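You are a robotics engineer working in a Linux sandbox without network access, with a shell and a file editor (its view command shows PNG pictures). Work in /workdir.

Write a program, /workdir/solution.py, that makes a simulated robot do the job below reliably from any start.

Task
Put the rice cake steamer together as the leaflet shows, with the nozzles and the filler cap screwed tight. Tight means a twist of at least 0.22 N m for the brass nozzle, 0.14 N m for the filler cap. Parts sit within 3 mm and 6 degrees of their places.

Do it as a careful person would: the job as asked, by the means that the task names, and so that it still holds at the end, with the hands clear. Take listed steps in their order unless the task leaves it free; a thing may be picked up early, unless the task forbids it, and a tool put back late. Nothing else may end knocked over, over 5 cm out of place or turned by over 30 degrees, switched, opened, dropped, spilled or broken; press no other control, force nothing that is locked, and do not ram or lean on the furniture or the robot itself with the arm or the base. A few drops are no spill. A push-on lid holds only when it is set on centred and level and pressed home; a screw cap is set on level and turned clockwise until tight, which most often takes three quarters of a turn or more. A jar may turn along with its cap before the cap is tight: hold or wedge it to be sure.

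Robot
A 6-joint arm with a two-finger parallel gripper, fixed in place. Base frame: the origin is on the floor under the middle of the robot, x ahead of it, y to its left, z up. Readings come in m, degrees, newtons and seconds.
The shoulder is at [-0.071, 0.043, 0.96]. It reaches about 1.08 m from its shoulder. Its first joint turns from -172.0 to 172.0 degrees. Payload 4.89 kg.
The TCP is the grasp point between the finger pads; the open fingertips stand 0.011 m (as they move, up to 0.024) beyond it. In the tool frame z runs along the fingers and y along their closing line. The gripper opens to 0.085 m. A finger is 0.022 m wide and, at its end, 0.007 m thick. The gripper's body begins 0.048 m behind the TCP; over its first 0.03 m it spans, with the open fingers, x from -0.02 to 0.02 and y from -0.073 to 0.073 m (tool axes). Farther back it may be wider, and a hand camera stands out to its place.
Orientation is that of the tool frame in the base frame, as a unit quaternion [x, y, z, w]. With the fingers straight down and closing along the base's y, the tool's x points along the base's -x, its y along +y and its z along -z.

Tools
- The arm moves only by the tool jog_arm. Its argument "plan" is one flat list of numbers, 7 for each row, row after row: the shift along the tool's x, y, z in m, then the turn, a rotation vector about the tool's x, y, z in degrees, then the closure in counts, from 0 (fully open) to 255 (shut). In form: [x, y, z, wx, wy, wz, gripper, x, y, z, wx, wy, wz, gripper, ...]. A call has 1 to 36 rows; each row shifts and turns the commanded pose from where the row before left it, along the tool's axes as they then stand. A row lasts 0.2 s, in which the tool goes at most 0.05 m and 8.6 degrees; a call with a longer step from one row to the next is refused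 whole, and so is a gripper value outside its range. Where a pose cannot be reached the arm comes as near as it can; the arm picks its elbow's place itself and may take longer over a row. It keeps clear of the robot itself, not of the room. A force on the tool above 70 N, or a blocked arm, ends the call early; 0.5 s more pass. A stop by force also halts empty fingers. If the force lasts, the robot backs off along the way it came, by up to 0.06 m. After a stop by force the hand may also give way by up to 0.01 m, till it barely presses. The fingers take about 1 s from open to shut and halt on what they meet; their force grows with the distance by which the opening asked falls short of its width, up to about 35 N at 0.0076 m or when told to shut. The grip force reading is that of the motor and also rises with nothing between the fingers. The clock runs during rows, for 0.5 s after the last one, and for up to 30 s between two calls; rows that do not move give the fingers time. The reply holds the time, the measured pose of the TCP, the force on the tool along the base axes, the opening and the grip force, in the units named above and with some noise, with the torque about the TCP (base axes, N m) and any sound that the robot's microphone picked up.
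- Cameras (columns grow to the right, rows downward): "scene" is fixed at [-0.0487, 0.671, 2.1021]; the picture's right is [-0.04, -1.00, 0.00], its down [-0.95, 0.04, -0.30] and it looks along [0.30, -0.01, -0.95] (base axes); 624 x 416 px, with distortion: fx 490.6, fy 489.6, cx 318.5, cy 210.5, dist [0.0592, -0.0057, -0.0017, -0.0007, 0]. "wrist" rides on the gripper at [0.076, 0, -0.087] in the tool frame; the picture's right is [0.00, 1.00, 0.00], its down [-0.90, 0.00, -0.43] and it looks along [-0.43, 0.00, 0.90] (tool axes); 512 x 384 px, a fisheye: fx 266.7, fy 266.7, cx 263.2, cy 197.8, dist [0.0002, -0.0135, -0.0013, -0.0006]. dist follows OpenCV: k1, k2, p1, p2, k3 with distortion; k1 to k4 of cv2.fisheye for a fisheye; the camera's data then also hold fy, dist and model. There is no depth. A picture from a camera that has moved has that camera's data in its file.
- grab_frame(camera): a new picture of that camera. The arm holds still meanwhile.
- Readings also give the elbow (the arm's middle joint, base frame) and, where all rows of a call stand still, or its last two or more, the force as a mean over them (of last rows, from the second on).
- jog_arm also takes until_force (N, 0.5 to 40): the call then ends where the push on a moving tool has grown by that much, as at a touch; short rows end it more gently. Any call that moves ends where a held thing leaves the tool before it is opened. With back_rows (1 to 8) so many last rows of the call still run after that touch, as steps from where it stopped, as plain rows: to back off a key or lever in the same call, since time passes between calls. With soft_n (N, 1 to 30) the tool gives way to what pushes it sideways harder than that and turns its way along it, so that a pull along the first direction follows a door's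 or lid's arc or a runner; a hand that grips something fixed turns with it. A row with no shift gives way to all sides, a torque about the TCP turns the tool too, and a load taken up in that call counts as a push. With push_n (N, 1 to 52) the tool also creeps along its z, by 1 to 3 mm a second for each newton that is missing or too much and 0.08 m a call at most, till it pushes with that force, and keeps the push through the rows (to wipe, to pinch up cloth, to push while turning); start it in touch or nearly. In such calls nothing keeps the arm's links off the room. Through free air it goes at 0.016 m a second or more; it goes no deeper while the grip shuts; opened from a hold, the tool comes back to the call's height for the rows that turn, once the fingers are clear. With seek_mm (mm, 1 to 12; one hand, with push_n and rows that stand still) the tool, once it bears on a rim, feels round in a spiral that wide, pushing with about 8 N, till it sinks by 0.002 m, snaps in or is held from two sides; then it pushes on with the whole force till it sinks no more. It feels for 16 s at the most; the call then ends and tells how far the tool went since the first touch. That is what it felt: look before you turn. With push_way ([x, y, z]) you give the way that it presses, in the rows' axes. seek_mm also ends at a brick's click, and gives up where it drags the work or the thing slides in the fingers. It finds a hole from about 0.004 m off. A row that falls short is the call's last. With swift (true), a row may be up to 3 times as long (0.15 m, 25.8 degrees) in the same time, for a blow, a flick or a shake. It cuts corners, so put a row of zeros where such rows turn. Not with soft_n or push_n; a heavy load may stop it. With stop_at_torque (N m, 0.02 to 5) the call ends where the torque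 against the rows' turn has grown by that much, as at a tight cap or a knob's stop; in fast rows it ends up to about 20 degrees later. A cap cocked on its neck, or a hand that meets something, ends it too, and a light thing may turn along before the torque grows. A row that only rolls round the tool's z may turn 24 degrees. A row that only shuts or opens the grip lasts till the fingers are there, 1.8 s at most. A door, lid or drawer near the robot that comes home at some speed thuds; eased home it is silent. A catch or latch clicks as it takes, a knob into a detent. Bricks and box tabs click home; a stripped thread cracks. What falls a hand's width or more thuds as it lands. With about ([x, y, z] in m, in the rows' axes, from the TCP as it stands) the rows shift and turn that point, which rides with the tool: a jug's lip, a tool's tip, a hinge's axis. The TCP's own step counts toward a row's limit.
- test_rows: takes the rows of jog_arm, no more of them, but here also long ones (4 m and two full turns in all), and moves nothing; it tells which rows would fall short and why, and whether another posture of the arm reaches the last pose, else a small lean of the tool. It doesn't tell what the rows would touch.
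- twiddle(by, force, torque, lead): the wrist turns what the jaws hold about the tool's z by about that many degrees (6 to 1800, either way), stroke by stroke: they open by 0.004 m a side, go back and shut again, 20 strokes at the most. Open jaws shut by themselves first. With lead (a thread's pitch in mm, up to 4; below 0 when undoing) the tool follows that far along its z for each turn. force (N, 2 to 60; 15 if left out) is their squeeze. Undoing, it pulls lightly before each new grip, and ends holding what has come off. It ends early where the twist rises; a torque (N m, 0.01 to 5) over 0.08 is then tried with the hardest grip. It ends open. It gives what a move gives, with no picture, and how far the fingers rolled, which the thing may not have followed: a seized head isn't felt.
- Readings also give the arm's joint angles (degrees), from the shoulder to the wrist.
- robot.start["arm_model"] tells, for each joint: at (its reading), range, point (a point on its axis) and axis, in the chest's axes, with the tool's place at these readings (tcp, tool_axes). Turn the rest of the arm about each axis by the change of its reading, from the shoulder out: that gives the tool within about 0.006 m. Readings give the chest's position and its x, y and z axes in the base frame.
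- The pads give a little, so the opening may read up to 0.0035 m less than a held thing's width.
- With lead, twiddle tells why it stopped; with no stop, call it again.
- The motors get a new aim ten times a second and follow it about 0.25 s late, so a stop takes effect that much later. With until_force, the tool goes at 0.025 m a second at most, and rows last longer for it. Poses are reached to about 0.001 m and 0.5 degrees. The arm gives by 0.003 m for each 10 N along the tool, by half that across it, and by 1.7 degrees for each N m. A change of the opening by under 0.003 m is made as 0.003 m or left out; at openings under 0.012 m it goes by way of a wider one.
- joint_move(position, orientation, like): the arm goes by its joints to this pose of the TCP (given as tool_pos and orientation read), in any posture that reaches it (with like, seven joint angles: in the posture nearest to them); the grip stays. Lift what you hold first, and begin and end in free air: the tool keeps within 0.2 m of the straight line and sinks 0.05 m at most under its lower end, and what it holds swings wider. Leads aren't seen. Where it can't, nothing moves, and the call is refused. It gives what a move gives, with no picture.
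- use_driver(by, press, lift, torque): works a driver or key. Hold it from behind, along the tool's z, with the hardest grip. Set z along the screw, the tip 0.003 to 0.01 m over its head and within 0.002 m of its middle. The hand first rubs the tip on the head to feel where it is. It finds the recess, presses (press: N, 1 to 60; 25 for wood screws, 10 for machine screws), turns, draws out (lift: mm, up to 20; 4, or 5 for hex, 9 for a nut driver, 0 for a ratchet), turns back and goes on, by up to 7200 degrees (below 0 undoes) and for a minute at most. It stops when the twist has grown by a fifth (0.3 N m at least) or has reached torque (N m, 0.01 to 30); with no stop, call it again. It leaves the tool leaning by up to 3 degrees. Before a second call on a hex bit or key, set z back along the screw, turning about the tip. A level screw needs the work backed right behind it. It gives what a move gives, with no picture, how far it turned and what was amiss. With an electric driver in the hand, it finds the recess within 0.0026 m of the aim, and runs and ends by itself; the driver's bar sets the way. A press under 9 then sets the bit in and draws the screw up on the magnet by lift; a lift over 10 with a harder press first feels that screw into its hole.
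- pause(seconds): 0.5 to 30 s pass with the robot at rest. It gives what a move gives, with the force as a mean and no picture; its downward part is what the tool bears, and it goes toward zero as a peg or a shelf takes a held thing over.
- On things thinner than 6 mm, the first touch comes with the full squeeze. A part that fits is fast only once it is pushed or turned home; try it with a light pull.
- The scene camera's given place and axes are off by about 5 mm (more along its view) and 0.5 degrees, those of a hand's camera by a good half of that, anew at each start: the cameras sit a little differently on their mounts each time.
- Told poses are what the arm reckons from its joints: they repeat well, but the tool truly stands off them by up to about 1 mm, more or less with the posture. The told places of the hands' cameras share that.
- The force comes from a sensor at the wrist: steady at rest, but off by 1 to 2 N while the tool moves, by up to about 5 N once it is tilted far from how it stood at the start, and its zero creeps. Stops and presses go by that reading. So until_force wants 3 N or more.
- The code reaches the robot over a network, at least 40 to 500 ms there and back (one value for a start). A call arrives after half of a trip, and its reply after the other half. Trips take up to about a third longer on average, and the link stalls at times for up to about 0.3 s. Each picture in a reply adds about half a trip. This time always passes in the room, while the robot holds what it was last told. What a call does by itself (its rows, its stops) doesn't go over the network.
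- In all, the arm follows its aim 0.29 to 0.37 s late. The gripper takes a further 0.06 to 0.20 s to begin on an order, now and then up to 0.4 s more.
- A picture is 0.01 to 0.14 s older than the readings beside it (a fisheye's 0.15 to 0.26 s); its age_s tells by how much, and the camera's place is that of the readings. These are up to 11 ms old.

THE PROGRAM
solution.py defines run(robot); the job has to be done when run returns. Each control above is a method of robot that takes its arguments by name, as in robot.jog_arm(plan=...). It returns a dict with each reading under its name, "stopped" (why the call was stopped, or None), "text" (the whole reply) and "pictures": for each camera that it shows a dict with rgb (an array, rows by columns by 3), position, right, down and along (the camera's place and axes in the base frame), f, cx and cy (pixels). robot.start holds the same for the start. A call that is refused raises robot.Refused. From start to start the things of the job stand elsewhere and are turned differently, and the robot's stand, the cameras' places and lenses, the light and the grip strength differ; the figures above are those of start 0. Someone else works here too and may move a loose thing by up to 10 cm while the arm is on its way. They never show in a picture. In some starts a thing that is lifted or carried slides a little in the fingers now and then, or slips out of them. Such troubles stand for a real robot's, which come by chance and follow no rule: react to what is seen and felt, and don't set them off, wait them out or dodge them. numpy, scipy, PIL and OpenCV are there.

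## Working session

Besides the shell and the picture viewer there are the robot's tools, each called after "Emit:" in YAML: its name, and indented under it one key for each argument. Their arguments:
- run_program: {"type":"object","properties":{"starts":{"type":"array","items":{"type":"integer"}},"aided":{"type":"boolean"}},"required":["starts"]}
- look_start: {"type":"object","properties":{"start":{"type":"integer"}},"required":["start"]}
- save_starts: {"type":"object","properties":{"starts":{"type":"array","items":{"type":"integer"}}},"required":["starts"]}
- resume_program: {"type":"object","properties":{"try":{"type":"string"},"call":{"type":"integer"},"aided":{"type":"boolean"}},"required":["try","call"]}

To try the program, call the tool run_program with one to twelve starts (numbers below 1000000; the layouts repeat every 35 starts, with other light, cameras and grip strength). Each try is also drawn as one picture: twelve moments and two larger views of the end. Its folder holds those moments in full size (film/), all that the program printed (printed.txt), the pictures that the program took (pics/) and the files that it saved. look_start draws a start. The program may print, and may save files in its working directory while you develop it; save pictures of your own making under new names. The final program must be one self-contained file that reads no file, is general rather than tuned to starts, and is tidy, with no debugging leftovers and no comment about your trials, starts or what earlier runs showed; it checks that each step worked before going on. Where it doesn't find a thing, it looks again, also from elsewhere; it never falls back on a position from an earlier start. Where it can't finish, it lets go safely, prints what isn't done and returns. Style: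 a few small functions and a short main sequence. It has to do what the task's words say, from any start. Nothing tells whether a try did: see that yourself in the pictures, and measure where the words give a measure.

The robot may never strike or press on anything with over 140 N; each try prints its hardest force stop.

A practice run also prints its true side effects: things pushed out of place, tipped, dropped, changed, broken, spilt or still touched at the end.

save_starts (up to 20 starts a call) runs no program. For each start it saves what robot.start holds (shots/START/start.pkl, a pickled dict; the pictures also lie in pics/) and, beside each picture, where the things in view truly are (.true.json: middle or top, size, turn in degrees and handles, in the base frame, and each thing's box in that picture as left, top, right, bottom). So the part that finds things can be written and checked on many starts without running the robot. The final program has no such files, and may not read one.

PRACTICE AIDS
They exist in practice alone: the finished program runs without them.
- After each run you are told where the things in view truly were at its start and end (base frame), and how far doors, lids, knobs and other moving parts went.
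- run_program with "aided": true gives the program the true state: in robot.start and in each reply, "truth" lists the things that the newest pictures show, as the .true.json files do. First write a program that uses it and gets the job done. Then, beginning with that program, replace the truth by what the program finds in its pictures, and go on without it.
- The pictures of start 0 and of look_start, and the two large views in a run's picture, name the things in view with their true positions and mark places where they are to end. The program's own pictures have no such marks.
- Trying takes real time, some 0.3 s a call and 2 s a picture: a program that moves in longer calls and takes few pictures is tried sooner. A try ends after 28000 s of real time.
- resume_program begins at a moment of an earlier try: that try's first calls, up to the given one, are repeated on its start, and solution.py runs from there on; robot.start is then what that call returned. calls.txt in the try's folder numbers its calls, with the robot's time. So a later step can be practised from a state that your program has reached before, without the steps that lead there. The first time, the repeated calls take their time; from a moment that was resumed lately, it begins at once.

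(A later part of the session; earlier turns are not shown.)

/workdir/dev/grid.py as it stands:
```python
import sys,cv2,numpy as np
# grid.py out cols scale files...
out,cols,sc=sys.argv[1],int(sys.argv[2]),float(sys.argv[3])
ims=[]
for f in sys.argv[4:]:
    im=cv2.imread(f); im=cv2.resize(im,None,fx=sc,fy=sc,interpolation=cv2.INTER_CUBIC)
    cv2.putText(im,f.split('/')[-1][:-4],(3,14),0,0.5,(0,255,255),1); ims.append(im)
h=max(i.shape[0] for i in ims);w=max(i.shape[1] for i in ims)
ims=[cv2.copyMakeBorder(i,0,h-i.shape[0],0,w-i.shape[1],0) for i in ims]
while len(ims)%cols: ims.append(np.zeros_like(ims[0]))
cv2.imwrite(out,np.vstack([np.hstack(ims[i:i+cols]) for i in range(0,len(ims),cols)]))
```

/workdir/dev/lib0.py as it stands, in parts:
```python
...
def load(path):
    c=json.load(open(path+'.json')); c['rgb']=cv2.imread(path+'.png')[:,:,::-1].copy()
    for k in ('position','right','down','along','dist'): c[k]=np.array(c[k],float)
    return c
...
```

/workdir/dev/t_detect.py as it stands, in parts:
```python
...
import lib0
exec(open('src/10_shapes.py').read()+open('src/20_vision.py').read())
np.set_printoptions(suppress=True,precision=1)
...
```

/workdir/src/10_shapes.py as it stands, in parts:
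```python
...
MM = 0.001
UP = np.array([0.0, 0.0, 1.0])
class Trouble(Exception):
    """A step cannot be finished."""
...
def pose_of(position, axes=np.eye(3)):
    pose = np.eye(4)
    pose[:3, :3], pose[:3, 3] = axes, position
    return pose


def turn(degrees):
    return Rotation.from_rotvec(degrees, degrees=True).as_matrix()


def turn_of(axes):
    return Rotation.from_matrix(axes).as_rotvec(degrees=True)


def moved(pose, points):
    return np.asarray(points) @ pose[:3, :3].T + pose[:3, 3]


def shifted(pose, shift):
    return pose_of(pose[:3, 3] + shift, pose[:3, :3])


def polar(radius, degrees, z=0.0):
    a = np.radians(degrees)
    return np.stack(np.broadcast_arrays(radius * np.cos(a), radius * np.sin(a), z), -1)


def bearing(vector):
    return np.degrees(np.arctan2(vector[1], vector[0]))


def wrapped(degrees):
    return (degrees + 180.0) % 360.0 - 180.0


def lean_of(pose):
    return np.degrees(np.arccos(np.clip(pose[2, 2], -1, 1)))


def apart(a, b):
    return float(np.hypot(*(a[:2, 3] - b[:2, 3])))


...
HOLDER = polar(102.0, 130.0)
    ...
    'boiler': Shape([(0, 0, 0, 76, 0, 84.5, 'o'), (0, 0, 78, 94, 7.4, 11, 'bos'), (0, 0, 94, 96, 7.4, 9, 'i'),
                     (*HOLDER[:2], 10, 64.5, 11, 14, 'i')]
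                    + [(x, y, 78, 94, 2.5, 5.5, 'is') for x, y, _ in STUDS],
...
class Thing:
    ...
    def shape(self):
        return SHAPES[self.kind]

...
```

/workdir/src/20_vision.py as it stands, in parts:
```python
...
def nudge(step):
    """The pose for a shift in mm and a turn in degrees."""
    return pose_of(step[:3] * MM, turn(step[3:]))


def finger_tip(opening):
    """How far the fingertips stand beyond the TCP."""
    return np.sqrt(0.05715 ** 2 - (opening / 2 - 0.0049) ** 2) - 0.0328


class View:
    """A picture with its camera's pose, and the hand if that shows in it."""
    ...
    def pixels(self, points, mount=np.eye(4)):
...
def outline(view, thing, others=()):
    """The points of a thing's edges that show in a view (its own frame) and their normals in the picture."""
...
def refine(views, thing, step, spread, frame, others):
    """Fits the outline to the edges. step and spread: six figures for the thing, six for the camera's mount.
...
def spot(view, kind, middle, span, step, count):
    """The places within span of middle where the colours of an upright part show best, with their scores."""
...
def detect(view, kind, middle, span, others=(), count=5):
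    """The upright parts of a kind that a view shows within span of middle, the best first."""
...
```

View /workdir/dev/a.png

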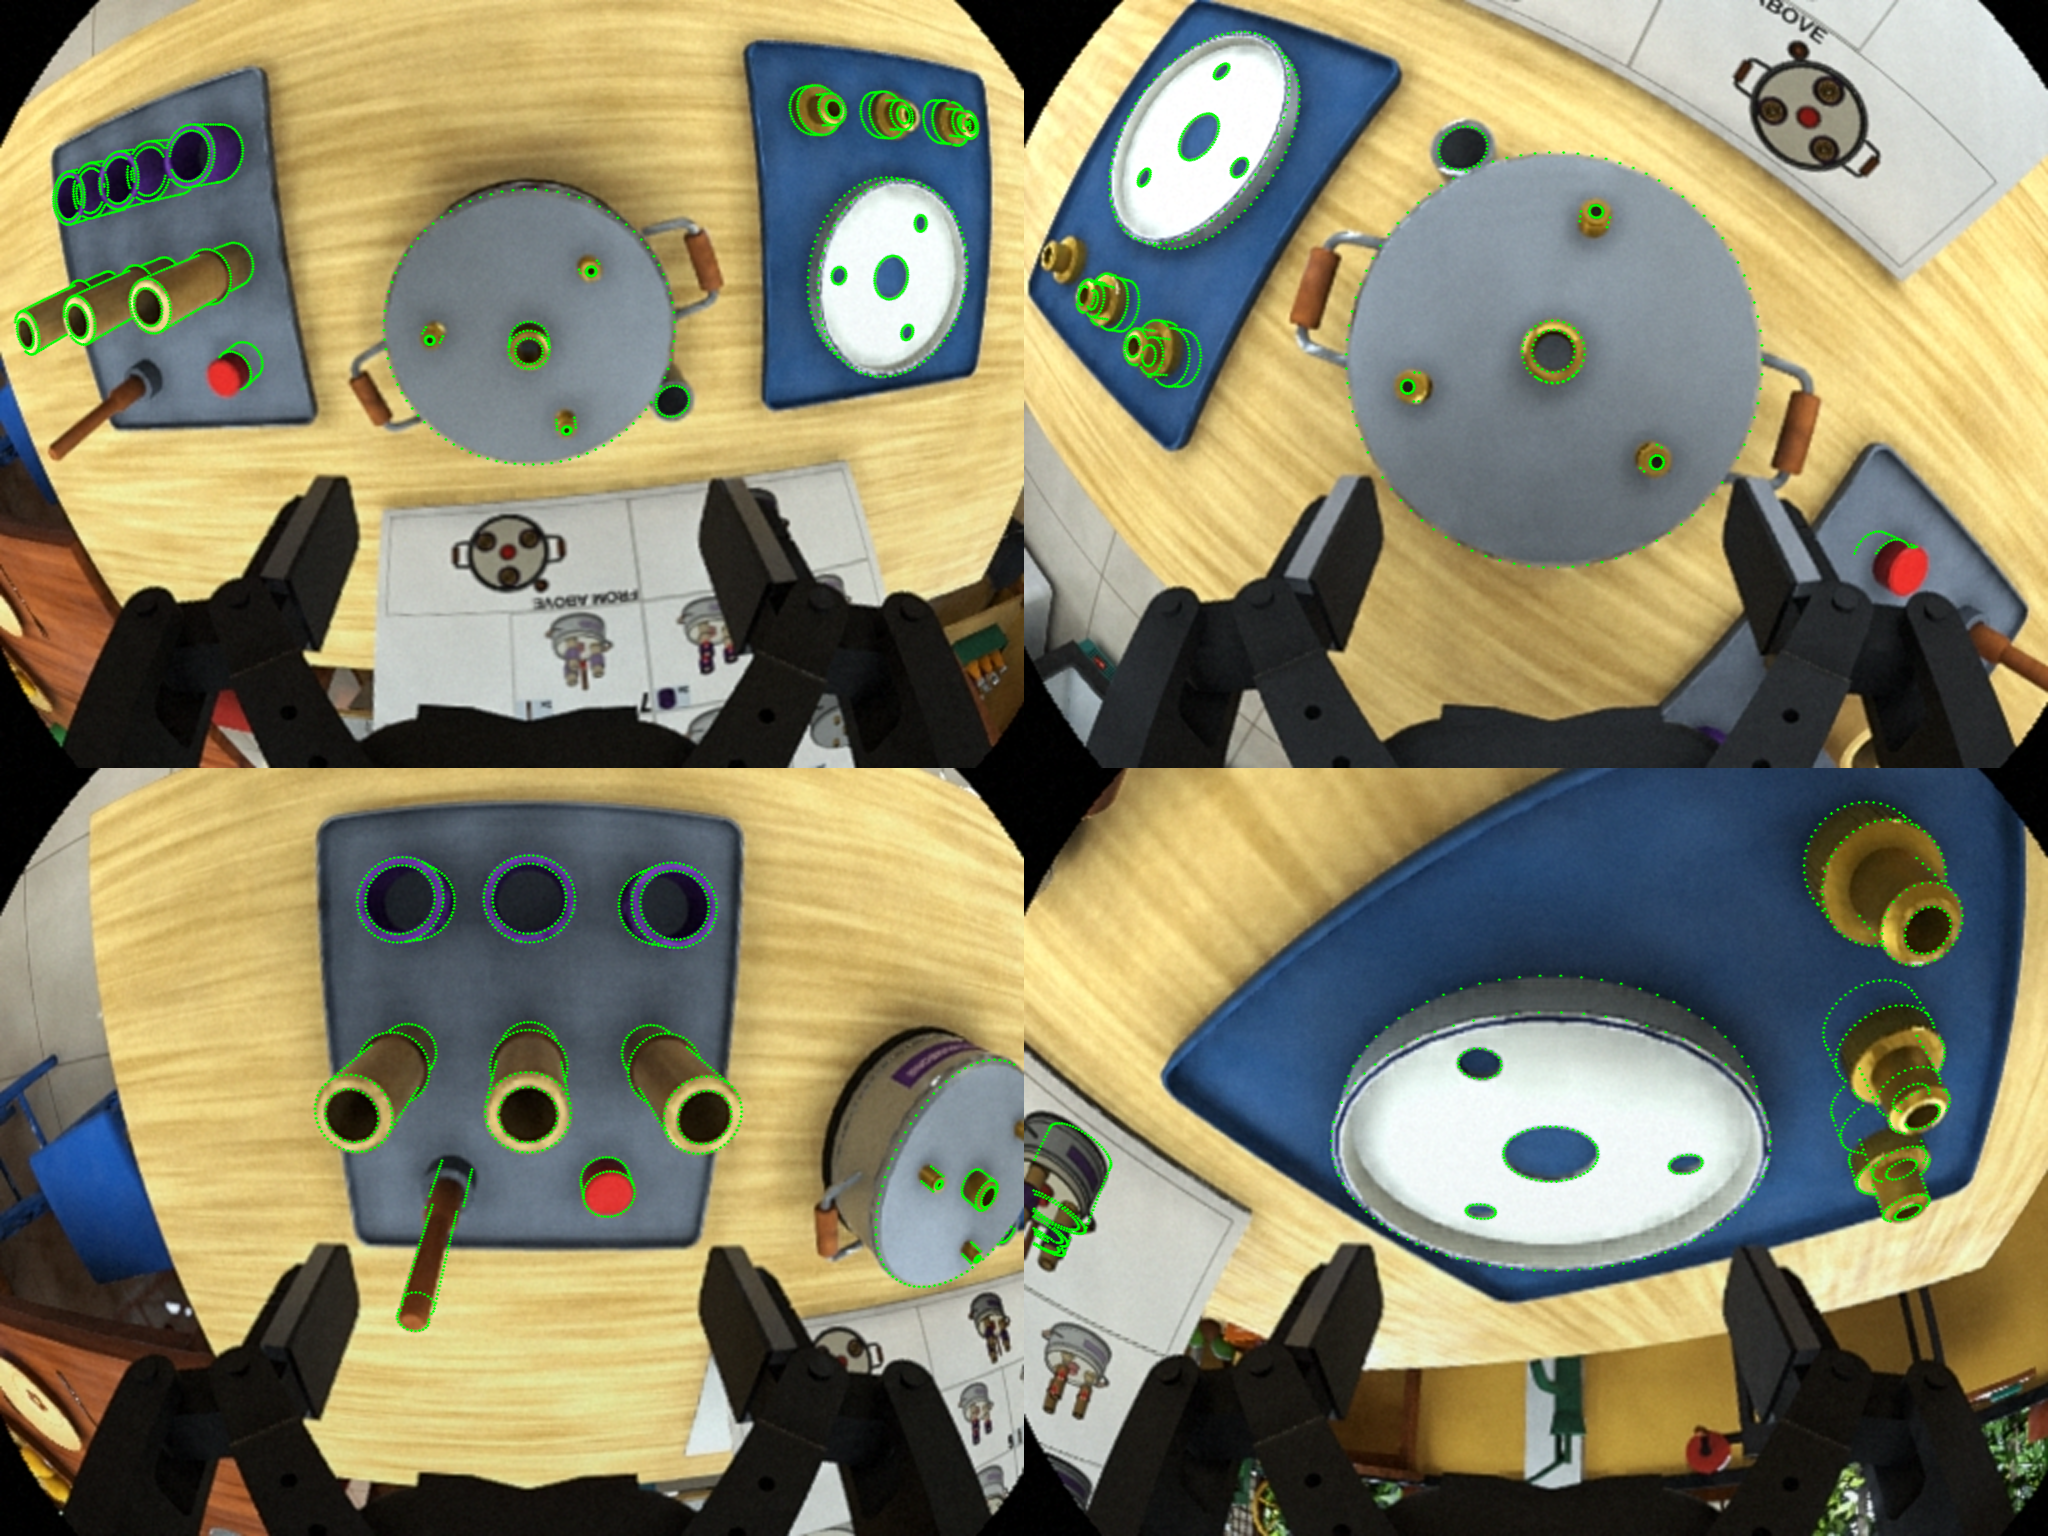

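```bash
cd /workdir; cat > src/30_plan.py <<'E'

# ---------------------------------------------------------------- reach and room

def hand_axes(heading, tilt):
    """Fingers down, closing level, the camera toward heading, the fingertips swung that way by tilt."""
    return turn(UP * heading) @ turn([0, -tilt, 0]) @ np.diag([1.0, -1.0, -1.0])


class Body:
    """The arm's measures, for poses of the tool (one, or an array of them)."""

    def __init__(self, start):
        model = start['arm_model']
        base, shoulder, _, elbow, wrist1, wrist2, wrist3 = np.array(model['point'])
        axis = np.array(model['axis'])
        self.base = base + start['chest position']
        self.span = sum(np.linalg.norm(np.cross(link, axis[1])) for link in (elbow - shoulder, wrist1 - elbow))
        self.aside = (wrist2 - base) @ axis[1]
        self.link = abs((wrist3 - wrist2) @ axis[5])
        self.length = (np.array(model['tcp']) - wrist2) @ axis[6]

    def wrist(self, tools):
        """The middles of the wrist's three housings, the reach that is left (m) and the last joint's angle."""
        third = tools[..., :3, 3] - self.length * tools[..., :3, 2]
        x, y, _ = np.moveaxis(third - self.base, -1, 0)
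        across = polar(1.0, np.degrees(np.arctan2(y, x) - np.arcsin(self.aside / np.hypot(x, y))) + 90)
        out = np.cross(tools[..., :3, 2], across)
        out /= np.linalg.norm(out, axis=-1, keepdims=True)
        second = third - self.link * out
        first = second - self.aside * across
        roll = np.degrees(np.arctan2((out * tools[..., :3, 1]).sum(-1), -(out * tools[..., :3, 0]).sum(-1)))
        return np.stack([first, second, third], -2), self.span - np.linalg.norm(first - self.base, axis=-1), roll

    def slack(self, tools):
        return self.wrist(tools)[1]

    def roll(self, tools):
        return self.wrist(tools)[2]

    def outward(self, point):
        return bearing(point - self.base)

    def drawn_in(self, tool, slack=0.012):
        """The pose, drawn toward the robot as far as it takes to reach it."""
        for _ in range(4):
            tool = shifted(tool, polar(min(self.slack(tool) - slack, 0), self.outward(tool[:3, 3])))
        return tool

    def room(self, tools, opening, things, load=None):
        """The least distance (m) of the hand, the wrist and a load (a thing, posed in the tool frame) from things."""
        balls = hand_balls(opening)
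        if load is not None:
            levels = np.linspace(0, load.shape.height, 4)[:, None]
            skin = moved(load.pose, polar(load.shape.radius, np.arange(0, 360, 20), levels).reshape(-1, 3) * MM)
            balls = np.vstack([balls, np.c_[skin, np.zeros(len(skin))]])
        points = balls[:, :3] @ np.swapaxes(tools[..., :3, :3], -1, -2) + tools[..., None, :3, 3]
        points = np.concatenate([points, self.wrist(tools)[0]], -2)
        radii = np.r_[balls[:, 3], 0.075, 0.065, 0.065]
        least = np.ones(tools.shape[:-2])
        for thing in things:
            px, py, pz = np.moveaxis(moved(np.linalg.inv(thing.pose), points) / MM, -1, 0)
            for x, y, foot, top, bore, radius, _ in thing.shape.solids:
                r = np.hypot(px - x, py - y)
                gap = np.hypot(np.maximum(np.maximum(r - radius, bore - r), 0),
                               np.maximum(np.maximum(pz - top, foot - pz), 0))
                least = np.minimum(least, (gap * MM - radii).min(-1))
        return least


def hand_balls(opening):
    """Balls (x, y, z, radius in the tool frame) that fill the fingers, the gripper's body and the camera."""
    half, tip = opening / 2 / MM, finger_tip(opening) / MM
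    side = [(x, half + 3.5, tip - back, 3.5) for x in (-7.5, 7.5) for back in (3.5, 12, 22)]
    side += [(0, half + 8, tip - 28, 10), (0, half + 14, tip - 46, 17), (0, half + 22, tip - 60, 19),
             (0, min(half + 38, 55), -62, 20), (0, 25, -66, 20)]
    middle = [(0, 0, -66, 20), (0, 0, -95, 42), (0, 0, -140, 44), (0, 0, -185, 48), (45, 0, -115, 22),
              (80, -10, -98, 24), (80, 10, -98, 24)]
    return np.array(side + [(x, -y, z, r) for x, y, z, r in side] + middle) * MM


def between(start, goal, swing):
    """Poses from start to goal that swing about the upright by so many degrees and tip the short way."""
    tip = turn_of(turn(-UP * swing) @ goal[:3, :3] @ start[:3, :3].T)
    way = goal[:3, 3] - start[:3, 3]
    count = int(max(np.linalg.norm(way) / 0.02, (abs(swing) + np.linalg.norm(tip)) / 6)) + 1
    return [pose_of(start[:3, 3] + s * way, turn(UP * swing * s) @ turn(tip * s) @ start[:3, :3])
            for s in np.arange(1, count + 1) / count]


def route(body, start, goal, opening, things, load=None):
    """Up, across and down to a goal, as low as leaves room, without winding the last joint past its end."""
    rough = wrapped(body.outward(goal[:3, 3]) - body.outward(start[:3, 3])) - body.roll(goal) + body.roll(start)
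    swing = rough + wrapped(bearing(goal[:3, 1]) - bearing(start[:3, 1]) - rough)
    at_ends = body.room(np.array([start, goal]), opening, things, load).min()
    for height in max(start[2, 3], goal[2, 3]) + np.arange(0, 0.3, 0.015):
        first, second = (shifted(end, UP * (height - end[2, 3])) for end in (start, goal))
        legs = [[body.drawn_in(pose, 0.008) for pose in between(*leg)]
                for leg in ((start, first, 0), (first, second, swing), (second, goal, 0))]
        rise, across, fall = (body.room(np.array(leg), opening, things, load).min() for leg in legs)
        if across > 0.022 and min(rise, fall) > min(at_ends, 0.01) - 0.002:
            return [pose for leg in legs for pose in leg]
    raise Trouble('no free way for the arm')


# ---------------------------------------------------------------- grips

@dataclass
class Grip:
    """Where a part is held (mm): the width, the lowest height for the fingertips and the top of what they hold,
    the distance of that from the part's axis, the play before shutting, and the greatest tilt (degrees)."""
    width: float
    low: float
    top: float
    out: float = 0.0
    play: float = 16.0
    tilt: float = 40.0


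GRIPS = {'dish': Grip(3, 4.5, 16, out=79, play=13, tilt=24), 'nozzle': Grip(22, 14.5, 30, tilt=28),
         'cap': Grip(32, 7, 22, tilt=24), 'tube': Grip(34, 80, 108), 'sleeve': Grip(44, 17, 40, play=14),
         'stick': Grip(14, 106, 136)}


def grasp_pose(kind, heading, tilt, side=1):
    """The tool's pose in the frame of a part that it holds."""
    grip, axes = GRIPS[kind], hand_axes(heading, tilt)
    tip = grip.low + 11 * abs(np.sin(np.radians(tilt)))
    middle = (tip + grip.top) / 2
    beyond = finger_tip(grip.width * MM) - (middle - tip) * MM / np.cos(np.radians(tilt))
    return pose_of((UP * middle + side * grip.out * axes[:, 1]) * MM - beyond * axes[:, 2], axes)


def pose_cost(body, tools, rise, opening, things):
    """How bad these poses are for work that also needs the pose higher by rise; infinite where they won't do."""
    slack = np.minimum(body.slack(tools), body.slack(tools + pose_of(UP * rise) - np.eye(4))) / MM
    roll, room = np.abs(body.roll(tools)), body.room(tools, opening, things) / MM
    cost = 0.6 * np.maximum(28 - slack, 0) + 2 * np.maximum(14 - room, 0) + 0.3 * np.maximum(roll - 150, 0)
    return np.where((slack > 9) & (roll < 165) & (room > 1), cost, np.inf)


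def plan_grasp(body, thing, goals, things, roll):
    """The grasp and the one of the goals (poses of the thing) that suit both the pick and the placing best."""
    grip, best = GRIPS[thing.kind], (np.inf, None, None)
    opening, goals = (grip.width + grip.play) * MM, np.array(goals)
    for tilt in np.arange(0, grip.tilt + 1, 4):
        for side in (1, -1) if grip.out else (1,):
            grasps = np.array([grasp_pose(thing.kind, heading, tilt, side) for heading in range(0, 360, 10)])
            picks = thing.pose @ grasps
            pick_costs = pose_cost(body, picks, 0.05, opening, things) + 0.01 * np.abs(body.roll(picks) - roll)
            for index in np.argsort(pick_costs)[:36 if grip.out else 3]:
                least = pick_costs[index] + 0.5 * abs(tilt - 8)
                if least < best[0]:
                    places = goals @ grasps[index]
                    costs = (least + pose_cost(body, places, 0.06, opening, things)
                             + 0.02 * np.abs(body.roll(places) - body.roll(picks[index])))
                    if costs.min() < best[0]:
                        best = (costs.min(), grasps[index], goals[costs.argmin()])
    return best

E
cat > src/40_arm.py <<'E'

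# ---------------------------------------------------------------- moving

class Arm:
    """The robot's controls in base-frame poses, with the latest readings."""

    def __init__(self, robot):
        self.robot, self.body, self.mount, self.closure = robot, Body(robot.start), np.eye(4), 0.0
        self.read(robot.start)
        self.aim = self.tool

    def read(self, reply):
        self.tool = pose_of(reply['tool_pos'], Rotation.from_quat(reply['orientation']).as_matrix())
        self.force, self.torque = np.array(reply['force']), np.array(reply['wrist_torque'])
        self.opening, self.squeeze, self.stopped = reply['opening'], reply['gripper_force'], reply['stopped']
        self.reply = reply  #DEV
        dev_reply(self, reply)  #DEV

    def jog(self, rows, **options):
        """Runs rows of shift and turn. Gives whether they ran to their end."""
        for first in range(0, len(rows), 36):
            plan = [float(value) for row in rows[first:first + 36] for value in (*row, self.closure)]
            self.read(self.robot.jog_arm(plan=plan, **options))
            if self.stopped:
                break
        if self.stopped or 'soft_n' in options or 'push_n' in options:
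            self.aim = self.tool
        return not self.stopped

    def follow(self, poses, step=0.03, rest=1, **options):
        """Moves through poses by at most step per row, then rests. Gives whether it got to the end."""
        rows = []
        for pose in poses:
            shift, swing = pose[:3, 3] - self.aim[:3, 3], turn_of(self.aim[:3, :3].T @ pose[:3, :3])
            count = int(np.ceil(max(np.linalg.norm(shift) / step, np.linalg.norm(swing) / 8) - 1e-6))
            rows += [(*shift @ self.aim[:3, :3] @ turn(swing * i / count) / count, *swing / count) for i in range(count)]
            self.aim = pose
        return self.jog(rows + [(0,) * 6] * rest, **options)

    def settle(self, pose):
        """Goes straight to a pose nearby, in free air, and trims what the readings show to be left over."""
        self.follow([pose], 0.015)
        for _ in range(3):
            shift, swing = pose[:3, 3] - self.tool[:3, 3], turn_of(pose[:3, :3] @ self.tool[:3, :3].T)
            shift, swing = shift * (np.abs(shift) > (0.6 * MM, 0.6 * MM, 0.9 * MM)), swing * (np.abs(swing) > 0.4)
            if not (shift.any() or swing.any()):
                break
            self.aim = pose_of(pose[:3, 3] - shift, turn(-swing) @ pose[:3, :3])
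            self.follow([pose])

    def set_opening(self, opening):
        self.closure = float(np.clip(255 * (1 - opening / 0.085), 0, 255))
        self.jog([(0,) * 6])
        self.jog([(0,) * 6] * 2)

    def look(self, camera='wrist'):
        picture = self.robot.grab_frame(camera=camera)['pictures'][camera]
        return View(picture, self.mount, self.tool, self.opening) if camera == 'wrist' else View(picture)

E
cat > src/50_job.py <<'E'

# ---------------------------------------------------------------- the bench

COUNTS = {'dish': 1, 'nozzle': 3, 'cap': 1, 'tube': 3, 'sleeve': 3, 'stick': 1}
GOOD_FIT = 0.78
TRAY = 4 * MM


class Bench:
    """The arm, and where things were last seen: the boiler, the parts on it and the loose ones."""

    def __init__(self, robot):
        self.arm = Arm(robot)
        self.body = self.arm.body
        self.boiler, self.fitted, self.loose, self.load = None, [], [], None

    def things(self, *but):
        return [t for t in [self.boiler, *self.fitted, *self.loose] if t is not None and t not in but]

    def travel(self, goal):
        arm = self.arm
        if not arm.follow(route(self.body, arm.aim, goal, arm.opening, self.things(), self.load), rest=2):
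            raise Trouble(f'the arm was stopped on its way ({arm.stopped})')

    def look_at(self, point, distance, roll, tilt):
        """A picture of a point from about that distance, with the last joint at about roll."""
        axes = hand_axes(self.body.outward(point) + 180 - roll, tilt)
        self.travel(self.body.drawn_in(pose_of(point - axes @ (0.076 - 0.3 * distance, 0, 0.95 * distance - 0.087),
                                               axes), 0.025))
        return self.arm.look()

    def note_loose(self, view):
        """Takes in the loose parts that a view shows; a part at a new place replaces one that is not seen."""
        middle = np.r_[view.pose[:2, 3] + 0.3 * view.pose[:2, 2] * (view.pose[2, 3] - self.table), self.table + TRAY]
        for kind, count in COUNTS.items():
            left = count - sum(t.kind == kind for t in self.fitted + [self.load] if t)
            seen = []
            for pose, quality, _ in detect(view, kind, middle, 0.28, self.fitted, left + 2) if left else []:
                if (quality > GOOD_FIT and apart(pose, self.boiler.pose) > 0.09
                        and all(apart(pose, t.pose) > 1.7 * t.shape.radius * MM for t in seen)):
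                    seen.append(Thing(kind, pose))
            unseen = [t for t in self.loose if t.kind == kind
                      and all(apart(t.pose, s.pose) > 1.7 * t.shape.radius * MM for s in seen)]
            unseen.sort(key=lambda t: len(outline(view, t)[0]))
            self.loose = [t for t in self.loose if t.kind != kind] + (seen + unseen)[:left]
        dev_loose(self, view)  #DEV

    @property
    def table(self):
        return self.boiler.foot[2]


def find_boiler(bench):
    """Finds the boiler in the scene picture, else by looking round with the hand's camera."""
    arm = bench.arm
    ahead = np.r_[arm.tool[:2, 3], 0.74]
    place, score = spot(View(arm.robot.start['pictures']['scene']), 'boiler', ahead, 0.9, 3 * MM, 1)[0]
    print('scene', place, score)  #DEV
    around = [np.r_[bench.body.base[:2], 0.74] + polar(0.75, bench.body.outward(ahead) + swing)
              for swing in (0, 30, -30, 60, -60)]
    for point in [place] * (score > 0.05) + around:
        view = bench.look_at(point, 0.36, 0, -5)
        for pose, quality, _ in detect(view, 'boiler', point, 0.3, count=2)[:1]:
            print('boiler', pose[:3, 3], quality)  #DEV
            if quality > 0.65:
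                bench.boiler = Thing('boiler', pose)
                return
    raise Trouble('the boiler was not found')


def calibrate(bench):
    """Finds how the hand's camera sits, from pictures of the boiler with the hand turned five ways."""
    arm, boiler = bench.arm, bench.boiler
    top = boiler.foot + UP * 0.08
    views = [bench.look_at(top, *way) for way in ((0.2, 0, -20), (0.22, -75, 0), (0.2, -150, 22),
                                                  (0.22, 75, 0), (0.2, 150, 22))]
    frame, step = pose_of(boiler.foot), np.zeros(12)
    for _ in range(3):
        step, pose, quality = refine(views, boiler, step, np.array([5, 5, 3, 0, 0, 5, 3, 3, 3, .5, .5, .5]), frame, ())
    print('calibration', step.round(2), pose[:3, 3].round(4), quality)  #DEV
    if quality < GOOD_FIT:
        return False
    arm.mount, boiler.pose = nudge(step[6:]), pose
    return True


def survey(bench):
    """Looks at the table on both sides of the boiler."""
    outward = bench.body.outward(bench.boiler.foot)
    for side in (-1, 1):
        view = bench.look_at(bench.boiler.foot + polar(0.29, outward + side * 95), 0.32, 140, 15)
        bench.note_loose(view)

E
cat > dev/devhooks.py <<'E'

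import pickle as _pk
np.set_printoptions(suppress=True, precision=4, linewidth=200)
NAMES={'steamer boiler':'boiler','drip dish':'dish','bamboo tube':'tube','rattan sleeve':'sleeve','push stick':'stick','brass nozzle':'nozzle','filler cap':'cap'}
_N=[0]
def dev_reply(arm, reply):
    extra=[l for l in reply['text'].split('\n') if l.split(':')[0] not in ('time_s','tool_pos','orientation','force','wrist_torque','opening','gripper_force','joint angles','elbow','chest position','chest axes',"joints allow a turn about the tool's z of") and l.strip()]
    if extra: print('   t=%.1f'%reply['time_s'],' | '.join(extra)[:230])
def dev_state(arm,tag):
    print('   %s t=%.1f p=%s F=%s T=%s w=%.1f sq=%.0f'%(tag,arm.reply['time_s'],(arm.tool[:3,3]*1000).round(1),arm.force,arm.torque,arm.opening*1000,arm.squeeze))
def dev_draw(view,things,tag,others=()):
    s=2
    im=cv2.resize(np.asarray(view.lens['rgb'])[:,:,::-1],None,fx=s,fy=s,interpolation=cv2.INTER_CUBIC)
    for t in things:
        p,n=outline(view,t,[o for o in list(things)+list(others) if o is not t])
        if len(p):
            for q in view.pixels(moved(t.pose,p)): cv2.circle(im,tuple(int(v) for v in np.rint(((q+.5)*s-.5)*16)),10,(0,255,0),-1,cv2.LINE_AA,4)
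    _N[0]+=1
    cv2.imwrite('v%03d_%s.jpg'%(_N[0],tag),im,[cv2.IMWRITE_JPEG_QUALITY,88])
    lens={k:v for k,v in view.lens.items()}
    _pk.dump(dict(lens=lens,pose=view.pose,tool=view.tool,opening=view.opening,things=[(t.kind,t.pose) for t in things],others=[(t.kind,t.pose) for t in others]),open('v%03d_%s.pkl'%(_N[0],tag),'wb'))
def dev_loose(bench,view):
    print('   loose',' '.join('%s(%.1f,%.1f)'%(t.kind,t.foot[0]*1000,t.foot[1]*1000) for t in bench.loose))
    dev_draw(view,bench.loose,'loose')
E
cat > dev/build.py <<'E'
import sys,glob,re
final='final' in sys.argv
extra=[a for a in sys.argv[1:] if a.endswith('.py')]
s=''.join(open(f).read() for f in sorted(glob.glob('src/*.py')))
if final: s=''.join(l for l in s.splitlines(True) if '#DEV' not in l).rstrip()+'\n'
else: s+=open('dev/devhooks.py').read()+''.join(open(f).read() for f in extra)
open('solution.py','w').write(s)
compile(s,'solution.py','exec')
E
python3 - <<'E'
s=open('src/10_shapes.py').read()
s=s.replace("""(*HOLDER[:2], 10, 64.5, 11, 14, 'i')]""","""(*HOLDER[:2], 10, 64.5, 11, 14, 'i'), (104, 0, 45, 66, 0, 26, ''), (-104, 0, 45, 66, 0, 26, '')]""")
open('src/10_shapes.py','w').write(s)
E
cat > dev/x1.py <<'E'
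def hover_look(bench, thing, grasp):
    arm=bench.arm; grip=GRIPS[thing.kind]
    arm.closure=float(255*(1-(grip.width+grip.play)/85))
    rise=(thing.shape.height-grip.low+22)*MM
    bench.travel(shifted(thing.pose@grasp,UP*rise))
    view=arm.look()
    pose,q=fit(view,thing,(2,2,0.3,0,0,2 if thing.kind=='dish' else 0),bench.things(thing))
    print('pick',thing.kind,(pose[:3,3]*1000).round(1),q); thing.pose=pose; dev_draw(view,[thing],'pick')
    tool=pose@grasp
    arm.settle(shifted(tool,UP*rise)); dev_state(arm,'above')
    ok=arm.follow([tool],0.005,until_force=5); dev_state(arm,'down')
    arm.set_opening(0); dev_state(arm,'shut')
    bench.loose.remove(thing); bench.load=Thing(thing.kind,np.linalg.inv(arm.tool)@thing.pose)
    arm.follow([shifted(arm.aim,UP*0.03)],0.008); dev_state(arm,'lifted')

def measure_load(bench,view,tag):
    arm=bench.arm; load=bench.load; grip=GRIPS[load.kind]
    frame=arm.tool@pose_of((0,0,0.012))
    t=Thing(load.kind,arm.tool@load.pose)
    pose,q=fit(view,t,(2,0.7,2,2,3,2) if load.kind=='dish' else (2,0.5,2,0.5,3,0),(),frame)
    new=np.linalg.inv(arm.tool)@pose
    print('load',load.kind,'shift',((new-load.pose)[:3,3]*1000).round(2),'turn',turn_of(new[:3,:3]@load.pose[:3,:3].T).round(2),'lean %.2f'%lean_of(pose),q)
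    load.pose=new
    return Thing(load.kind,pose)

def run(robot):
    bench=Bench(robot); arm=bench.arm
    find_boiler(bench); calibrate(bench); survey(bench)
    dish=[t for t in bench.loose if t.kind=='dish'][0]
    seats=[pose_of(UP*0.078,turn(UP*a)) for a in (0,120,240)]
    cost,grasp,goal=plan_grasp(bench.body,dish,[bench.boiler.pose@s for s in seats],bench.things(dish),bench.body.roll(arm.tool))
    print(cost,grasp,bench.body.wrist(dish.pose@grasp)[1:],bench.body.wrist(goal@grasp)[1:])
    seat=np.linalg.inv(bench.boiler.pose)@goal
    hover_look(bench,dish,grasp)
    view=arm.look(); t=measure_load(bench,view,'a'); dev_draw(view,[t],'held')
    tool=bench.boiler.pose@seat@np.linalg.inv(bench.load.pose)
    bench.travel(shifted(tool,UP*0.045-polar(0.0,bearing(tool[:3,0]))))
    view=arm.look(); t=measure_load(bench,view,'b'); dev_draw(view,[t],'held')
    tool=bench.boiler.pose@seat@np.linalg.inv(bench.load.pose)
    arm.settle(shifted(tool,UP*0.022)); dev_state(arm,'above')
    view=arm.look(); t=measure_load(bench,view,'c'); dev_draw(view,[t,bench.boiler],'held')
    tool=bench.boiler.pose@seat@np.linalg.inv(bench.load.pose)
    arm.settle(shifted(tool,UP*0.022)); print('err',(arm.tool-tool)[:3,3]*1000)
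    for i in range(12):
        ok=arm.follow([shifted(arm.aim,-UP*0.002)],0.002,rest=2); dev_state(arm,'lower %.1f'%((arm.tool-tool)[2,3]*1000))
        if arm.force[2]>5: break
    view=arm.look(); t=measure_load(bench,view,'d'); dev_draw(view,[t,bench.boiler],'held')
    arm.set_opening(0.018); arm.follow([shifted(arm.aim,UP*0.04)]); bench.load=None
    view=bench.look_at(bench.boiler.foot+UP*0.08,0.2,140,15)
    d=Thing('dish',bench.boiler.pose@seat)
    pose,q=fit(view,d,(2,2,2,2,2,2),[bench.boiler]); print(np.linalg.inv(d.pose)@pose,q)
    d.pose=pose; dev_draw(view,[d,bench.boiler],'done')
E
python3 dev/build.py dev/x1.py; python3 - <<'E'
exec(open('solution.py').read())
import pickle,json,time
for s in range(20):
    d=pickle.load(open(f'shots/{s}/start.pkl','rb'));t=json.load(open(f'shots/{s}/pics/000_scene.true.json'))['things']
    b=[x for x in t if x['name']=='steamer boiler'][0]
    t0=time.time()
    r=spot(View(d['pictures']['scene']),'boiler',np.r_[d['tool_pos'][:2],0.74],0.9,0.003,2)
    B=Body(d);T=pose_of(d['tool_pos'],Rotation.from_quat(d['orientation']).as_matrix())
    print(s,((r[0][0][:2]-b['centre'][:2])*1000).round(),round(r[0][1],2),round(r[1][1],2),round(time.time()-t0,1),np.round([B.span,B.aside,B.link,B.length,B.roll(T)-d['joint angles'][-1]],4))
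E
```

```text
0 [-12.   5.] 0.2 0.1 0.2 [0.8169 0.134  0.1    0.2421 0.044 ]
1 [-12.   5.] 0.2 0.09 0.1 [0.817  0.134  0.1    0.242  0.0103]
2 [-2. -1.] 0.11 0.05 0.1 [ 0.817   0.134   0.1001  0.242  -0.0378]
3 [  1. -19.] 0.16 0.11 0.1 [ 0.8169  0.134   0.1     0.242  -0.1071]
4 [-7. -0.] 0.27 0.09 0.1 [0.817  0.134  0.1    0.2421 0.0555]
5 [ -5. -18.] 0.11 0.04 0.1 [ 0.8171  0.134   0.0999  0.242  -0.0313]
6 [7. 4.] 0.07 0.06 0.1 [ 0.8169  0.134   0.1     0.2421 -0.0284]
7 [-14.   6.] 0.14 0.06 0.1 [ 0.8171  0.134   0.1     0.2421 -0.0479]
8 [-1.  2.] 0.33 0.1 0.1 [0.817  0.134  0.1    0.242  0.0454]
9 [-2. -6.] 0.27 0.1 0.1 [ 0.8169  0.134   0.1     0.242  -0.0613]
10 [ -2. -10.] 0.34 0.12 0.1 [ 0.817   0.1339  0.1     0.242  -0.0052]
11 [  92. -193.] 0.07 0.06 0.1 [ 0.8169  0.134   0.1     0.2421 -0.0437]
12 [-7.  3.] 0.2 0.11 0.1 [0.8171 0.134  0.1001 0.242  0.0535]
13 [-3. -2.] 0.11 0.07 0.1 [ 0.817   0.134   0.1     0.2421 -0.0122]
14 [-7. -1.] 0.17 0.11 0.1 [0.817  0.1339 0.1    0.242  0.0074]
15 [  99. -180.] 0.07 0.05 0.1 [0.817  0.134  0.1    0.242  0.0569]
16 [-5.  8.] 0.21 0.08 0.1 [0.817  0.134  0.1    0.242  0.0141]
17 [-3. -5.] 0.15 0.13 0.1 [0.817  0.1341 0.1    0.2421 0.0676]
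18 [-10.  -6.] 0.31 0.14 0.1 [0.817  0.134  0.1    0.2421 0.0367]
19 [15.  2.] 0.09 0.08 0.2 [0.8169 0.134  0.1    0.242  0.0025]
```

Emit:
run_program:
  starts: [0]

```text
start 0: the program ran to its end; ended at 95 s after 49 calls; force stops 0; side effects: none; picture: runs/007_start0/film.png
truly, at the start (base frame, m): steamer boiler middle [0.463, 0.773, 0.788], turned -26.0 degrees; drip dish middle [0.248, 0.969, 0.752], turned -16.0 degrees; bamboo tube middle [0.575, 0.575, 0.799], turned -47.0 degrees; rattan sleeve middle [0.511, 0.515, 0.764], turned -47.0 degrees; bamboo tube middle [0.624, 0.522, 0.799], turned -7.0 degrees; rattan sleeve middle [0.56, 0.463, 0.764], turned -47.0 degrees; bamboo tube middle [0.673, 0.469, 0.799], turned 33.0 degrees; rattan sleeve middle [0.602, 0.415, 0.764], turned 51.0 degrees; push stick middle [0.72, 0.543, 0.813], turned -47.0 degrees; brass nozzle middle [0.11, 0.917, 0.76], turned -41.0 degrees; brass nozzle middle [0.163, 0.871, 0.76], turned -41.0 degrees; brass nozzle middle [0.215, 0.825, 0.76], turned -41.0 degrees; filler cap middle [0.652, 0.617, 0.755], turned -47.0 degrees
truly, at the end (base frame, m): steamer boiler middle [0.463, 0.773, 0.788], turned -26.0 degrees; drip dish middle [0.462, 0.77, 0.826], turned -26.0 degrees; rattan sleeve middle [0.511, 0.515, 0.764], turned -47.0 degrees; bamboo tube middle [0.624, 0.522, 0.799], turned -7.0 degrees; rattan sleeve middle [0.56, 0.463, 0.764], turned -47.0 degrees; bamboo tube middle [0.673, 0.469, 0.799], turned 33.0 degrees; rattan sleeve middle [0.602, 0.415, 0.764], turned 51.0 degrees; push stick middle [0.72, 0.543, 0.813], turned -47.0 degrees; brass nozzle middle [0.11, 0.917, 0.76], turned -41.0 degrees; brass nozzle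 middle [0.163, 0.871, 0.76], turned -41.0 degrees; brass nozzle middle [0.215, 0.825, 0.76], turned -41.0 degrees; leaflet middle [0.597, 1.004, 0.873], turned -44.0 degrees; bamboo tube tray middle [0.62, 0.519, 0.752], turned -47.0 degrees; drip dish tray middle [0.222, 0.939, 0.747], turned -41.0 degrees
03.9] F=[ 0.5 -0.2 -2.4] T=[-0.08  0.23  0.  ] w=4.0 sq=32
load dish shift [-1.39 -2.02  6.58] turn [4.81 1.18 1.03] lean 5.28 0.9507818818092346
   t=67.8 mean force: [-0.05, 0.13, -2.41]
load dish shift [-0.27 -0.3   1.39] turn [ 1.04 -0.32  0.31] lean 1.47 0.9437500238418579
   above t=70.5 p=[389.6 735.8 869.9] F=[-0.2  0.2 -2.2] T=[-0.1   0.15  0.  ] w=4.5 sq=32
load dish shift [ 0.18 -0.19  0.04] turn [0.21 0.29 0.17] lean 0.45 0.9689440727233887
err [-0.1649  0.4574 21.4742]
   t=73.1 mean force: [-0.24, 0.28, -2.26]
   lower 19.8 t=73.1 p=[389.2 735.7 867.3] F=[-0.3  0.  -2.3] T=[-0.06  0.13  0.  ] w=4.5 sq=32
   t=74.4 mean force: [0.04, 0.5, -2.5]
   lower 18.1 t=74.4 p=[389.1 735.9 865.6] F=[ 0.   0.6 -2.6] T=[-0.14  0.18  0.  ] w=4.5 sq=31
   t=75.7 mean force: [-0.26, 0.25, -2.28]
   lower 15.3 t=75.7 p=[389.7 735.  862.8] F=[-0.4  0.2 -2.4] T=[-0.09  0.11 -0.01] w=4.5 sq=33
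   t=77.0 mean force: [-0.06, 0.31, -2.19]
   lower 13.6 t=77.0 p=[389.6 734.8 861.1] F=[ 0.1  0.4 -2.2] T=[-0.12  0.2   0.01] w=4.5 sq=32
   t=78.3 mean force: [-0.02, 0.13, -2.28]
   lower 11.9 t=78.3 p=[389.8 734.8 859.4] F=[ 0.   0.1 -2.3] T=[-0.08  0.18  0.01] w=4.5 sq=32
   t=79.6 mean force: [0.09, 0.26, -2.19]
   lower 9.3 t=79.6 p=[389.3 734.9 856.8] F=[-0.1  0.4 -2.2] T=[-0.13  0.15 -0.01] w=4.5 sq=32
   t=80.9 mean force: [0.16, 0.16, -2.26]
   lower 7.8 t=80.9 p=[389.5 734.9 855.3] F=[ 0.2  0.  -2.2] T=[-0.07  0.2   0.01] w=4.5 sq=32
   t=82.2 mean force: [-0.4, -0.1, -2.49]
   lower 5.9 t=82.2 p=[389.5 734.9 853.4] F=[-0.5  0.  -2.4] T=[-0.07  0.11 -0.01] w=4.5 sq=32
   t=83.5 mean force: [-0.3, 0.31, -2.56]
   lower 3.5 t=83.5 p=[389.4 735.1 851. ] F=[-0.1  0.4 -2.6] T=[-0.12  0.15  0.  ] w=4.5 sq=32
   t=84.7 mean force: [-0.02, 0.08, -2.39]
   lower 1.5 t=84.7 p=[389.8 734.8 849. ] F=[ 0.   0.1 -2.2] T=[-0.09  0.1   0.  ] w=4.5 sq=32
   t=86.0 mean force: [0.31, 0.39, 0.37]
   lower 0.8 t=86.0 p=[389.9 735.  848.3] F=[ 0.6 -0.1  1.3] T=[-0.07  0.13  0.  ] w=4.5 sq=32
   t=87.3 mean force: [-0.4, -0.54, 5.28]
   lower 0.8 t=87.3 p=[389.9 734.9 848.3] F=[-0.5 -0.7  5.8] T=[-0.07  0.13  0.01] w=4.5 sq=32
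load dish shift [-0.32  0.05  0.24] turn [-0.04 -0.89  0.1 ] lean 0.72 0.8410720825195312
   t=89.7 mean force: [0.07, -0.03, -0.81]
   t=90.8 mean force: [0.05, 0.0, -0.44]
   t=94.6 mean force: [-0.09, 0.28, -0.58]
[[ 0.9999  0.0022  0.0128 -0.0008]
 [-0.0022  1.      0.0005 -0.0003]
 [-0.0128 -0.0005  0.9999 -0.0019]
 [ 0.      0.      0.      1.    ]] 1.0
```

```bash
cd /workdir; R=runs/007_start0; grep -v "mean force" $R/printed.txt | head -18 | cut -c1-330; ls $R; python3 dev/grid.py dev/a.png 2 0.8 $R/v00[4578]*.jpg
```

```text
scene [0.4506 0.7783 0.74  ] 0.1983165293931961
boiler [0.4605 0.7714 0.74  ] 0.8277027010917664
calibration [ 1.2  -0.11 -0.67  0.    0.    0.08  0.11 -1.09 -2.39 -0.31 -0.27 -0.28] [0.4617 0.7713 0.7393] 0.966433584690094
   loose cap(652.0,616.6) tube(623.4,521.9) tube(574.4,574.8) tube(672.6,469.0) sleeve(602.0,414.0) sleeve(510.7,515.2) stick(720.0,544.4)
   loose dish(248.3,969.2) nozzle(163.1,871.6) nozzle(215.7,825.5) nozzle(110.5,917.6) cap(652.0,616.6) tube(438.4,866.8) tube(623.4,521.9) tube(574.4,574.8) sleeve(602.0,414.0) sleeve(510.7,515.2) stick(720.0,544.4)
15.914146011685505 [[ 0.9192  0.342   0.1954 -0.0308]
 [ 0.3345 -0.9397  0.0711  0.0728]
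 [ 0.2079  0.     -0.9781  0.0305]
 [ 0.      0.      0.      1.    ]] (np.float64(0.0319977900689874), np.float64(128.38816362621117)) (np.float64(0.1442689657004088), np.float64(119.76479675519198))
pick dish [248.2 969.7 743.8] 0.949438214302063
   above t=55.4 p=[184.4 921.8 807.7] F=[0.5 0.  0.1] T=[0.01 0.09 0.02] w=16.0 sq=0
   down t=57.7 p=[184.4 922.1 774.4] F=[0.3 0.  0. ] T=[0.   0.07 0.02] w=16.0 sq=0
   shut t=60.3 p=[184.4 922.1 774.4] F=[ 0.  -0.5  0. ] T=[0.14 0.08 0.05] w=4.0 sq=32
   lifted t=62.0 p=[184.3 922.  803.9] F=[ 0.5 -0.2 -2.4] T=[-0.08  0.23  0.  ] w=4.0 sq=32
load dish shift [-1.39 -2.02  6.58] turn [4.81 1.18 1.03] lean 5.28 0.9507818818092346
load dish shift [-0.27 -0.3   1.39] turn [ 1.04 -0.32  0.31] lean 1.47 0.9437500238418579
   above t=70.5 p=[389.6 735.8 869.9] F=[-0.2  0.2 -2.2] T=[-0.1   0.15  0.  ] w=4.5 sq=32
load dish shift [ 0.18 -0.19  0.04] turn [0.21 0.29 0.17] lean 0.45 0.9689440727233887
calls.txt
film
film.png
pics
printed.txt
solution.py
v001_loose.jpg
v001_loose.pkl
v002_loose.jpg
v002_loose.pkl
v003_pick.jpg
v003_pick.pkl
v004_held.jpg
v004_held.pkl
v005_held.jpg
v005_held.pkl
v006_held.jpg
v006_held.pkl
v007_held.jpg
v007_held.pkl
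v008_done.jpg
v008_done.pkl
```

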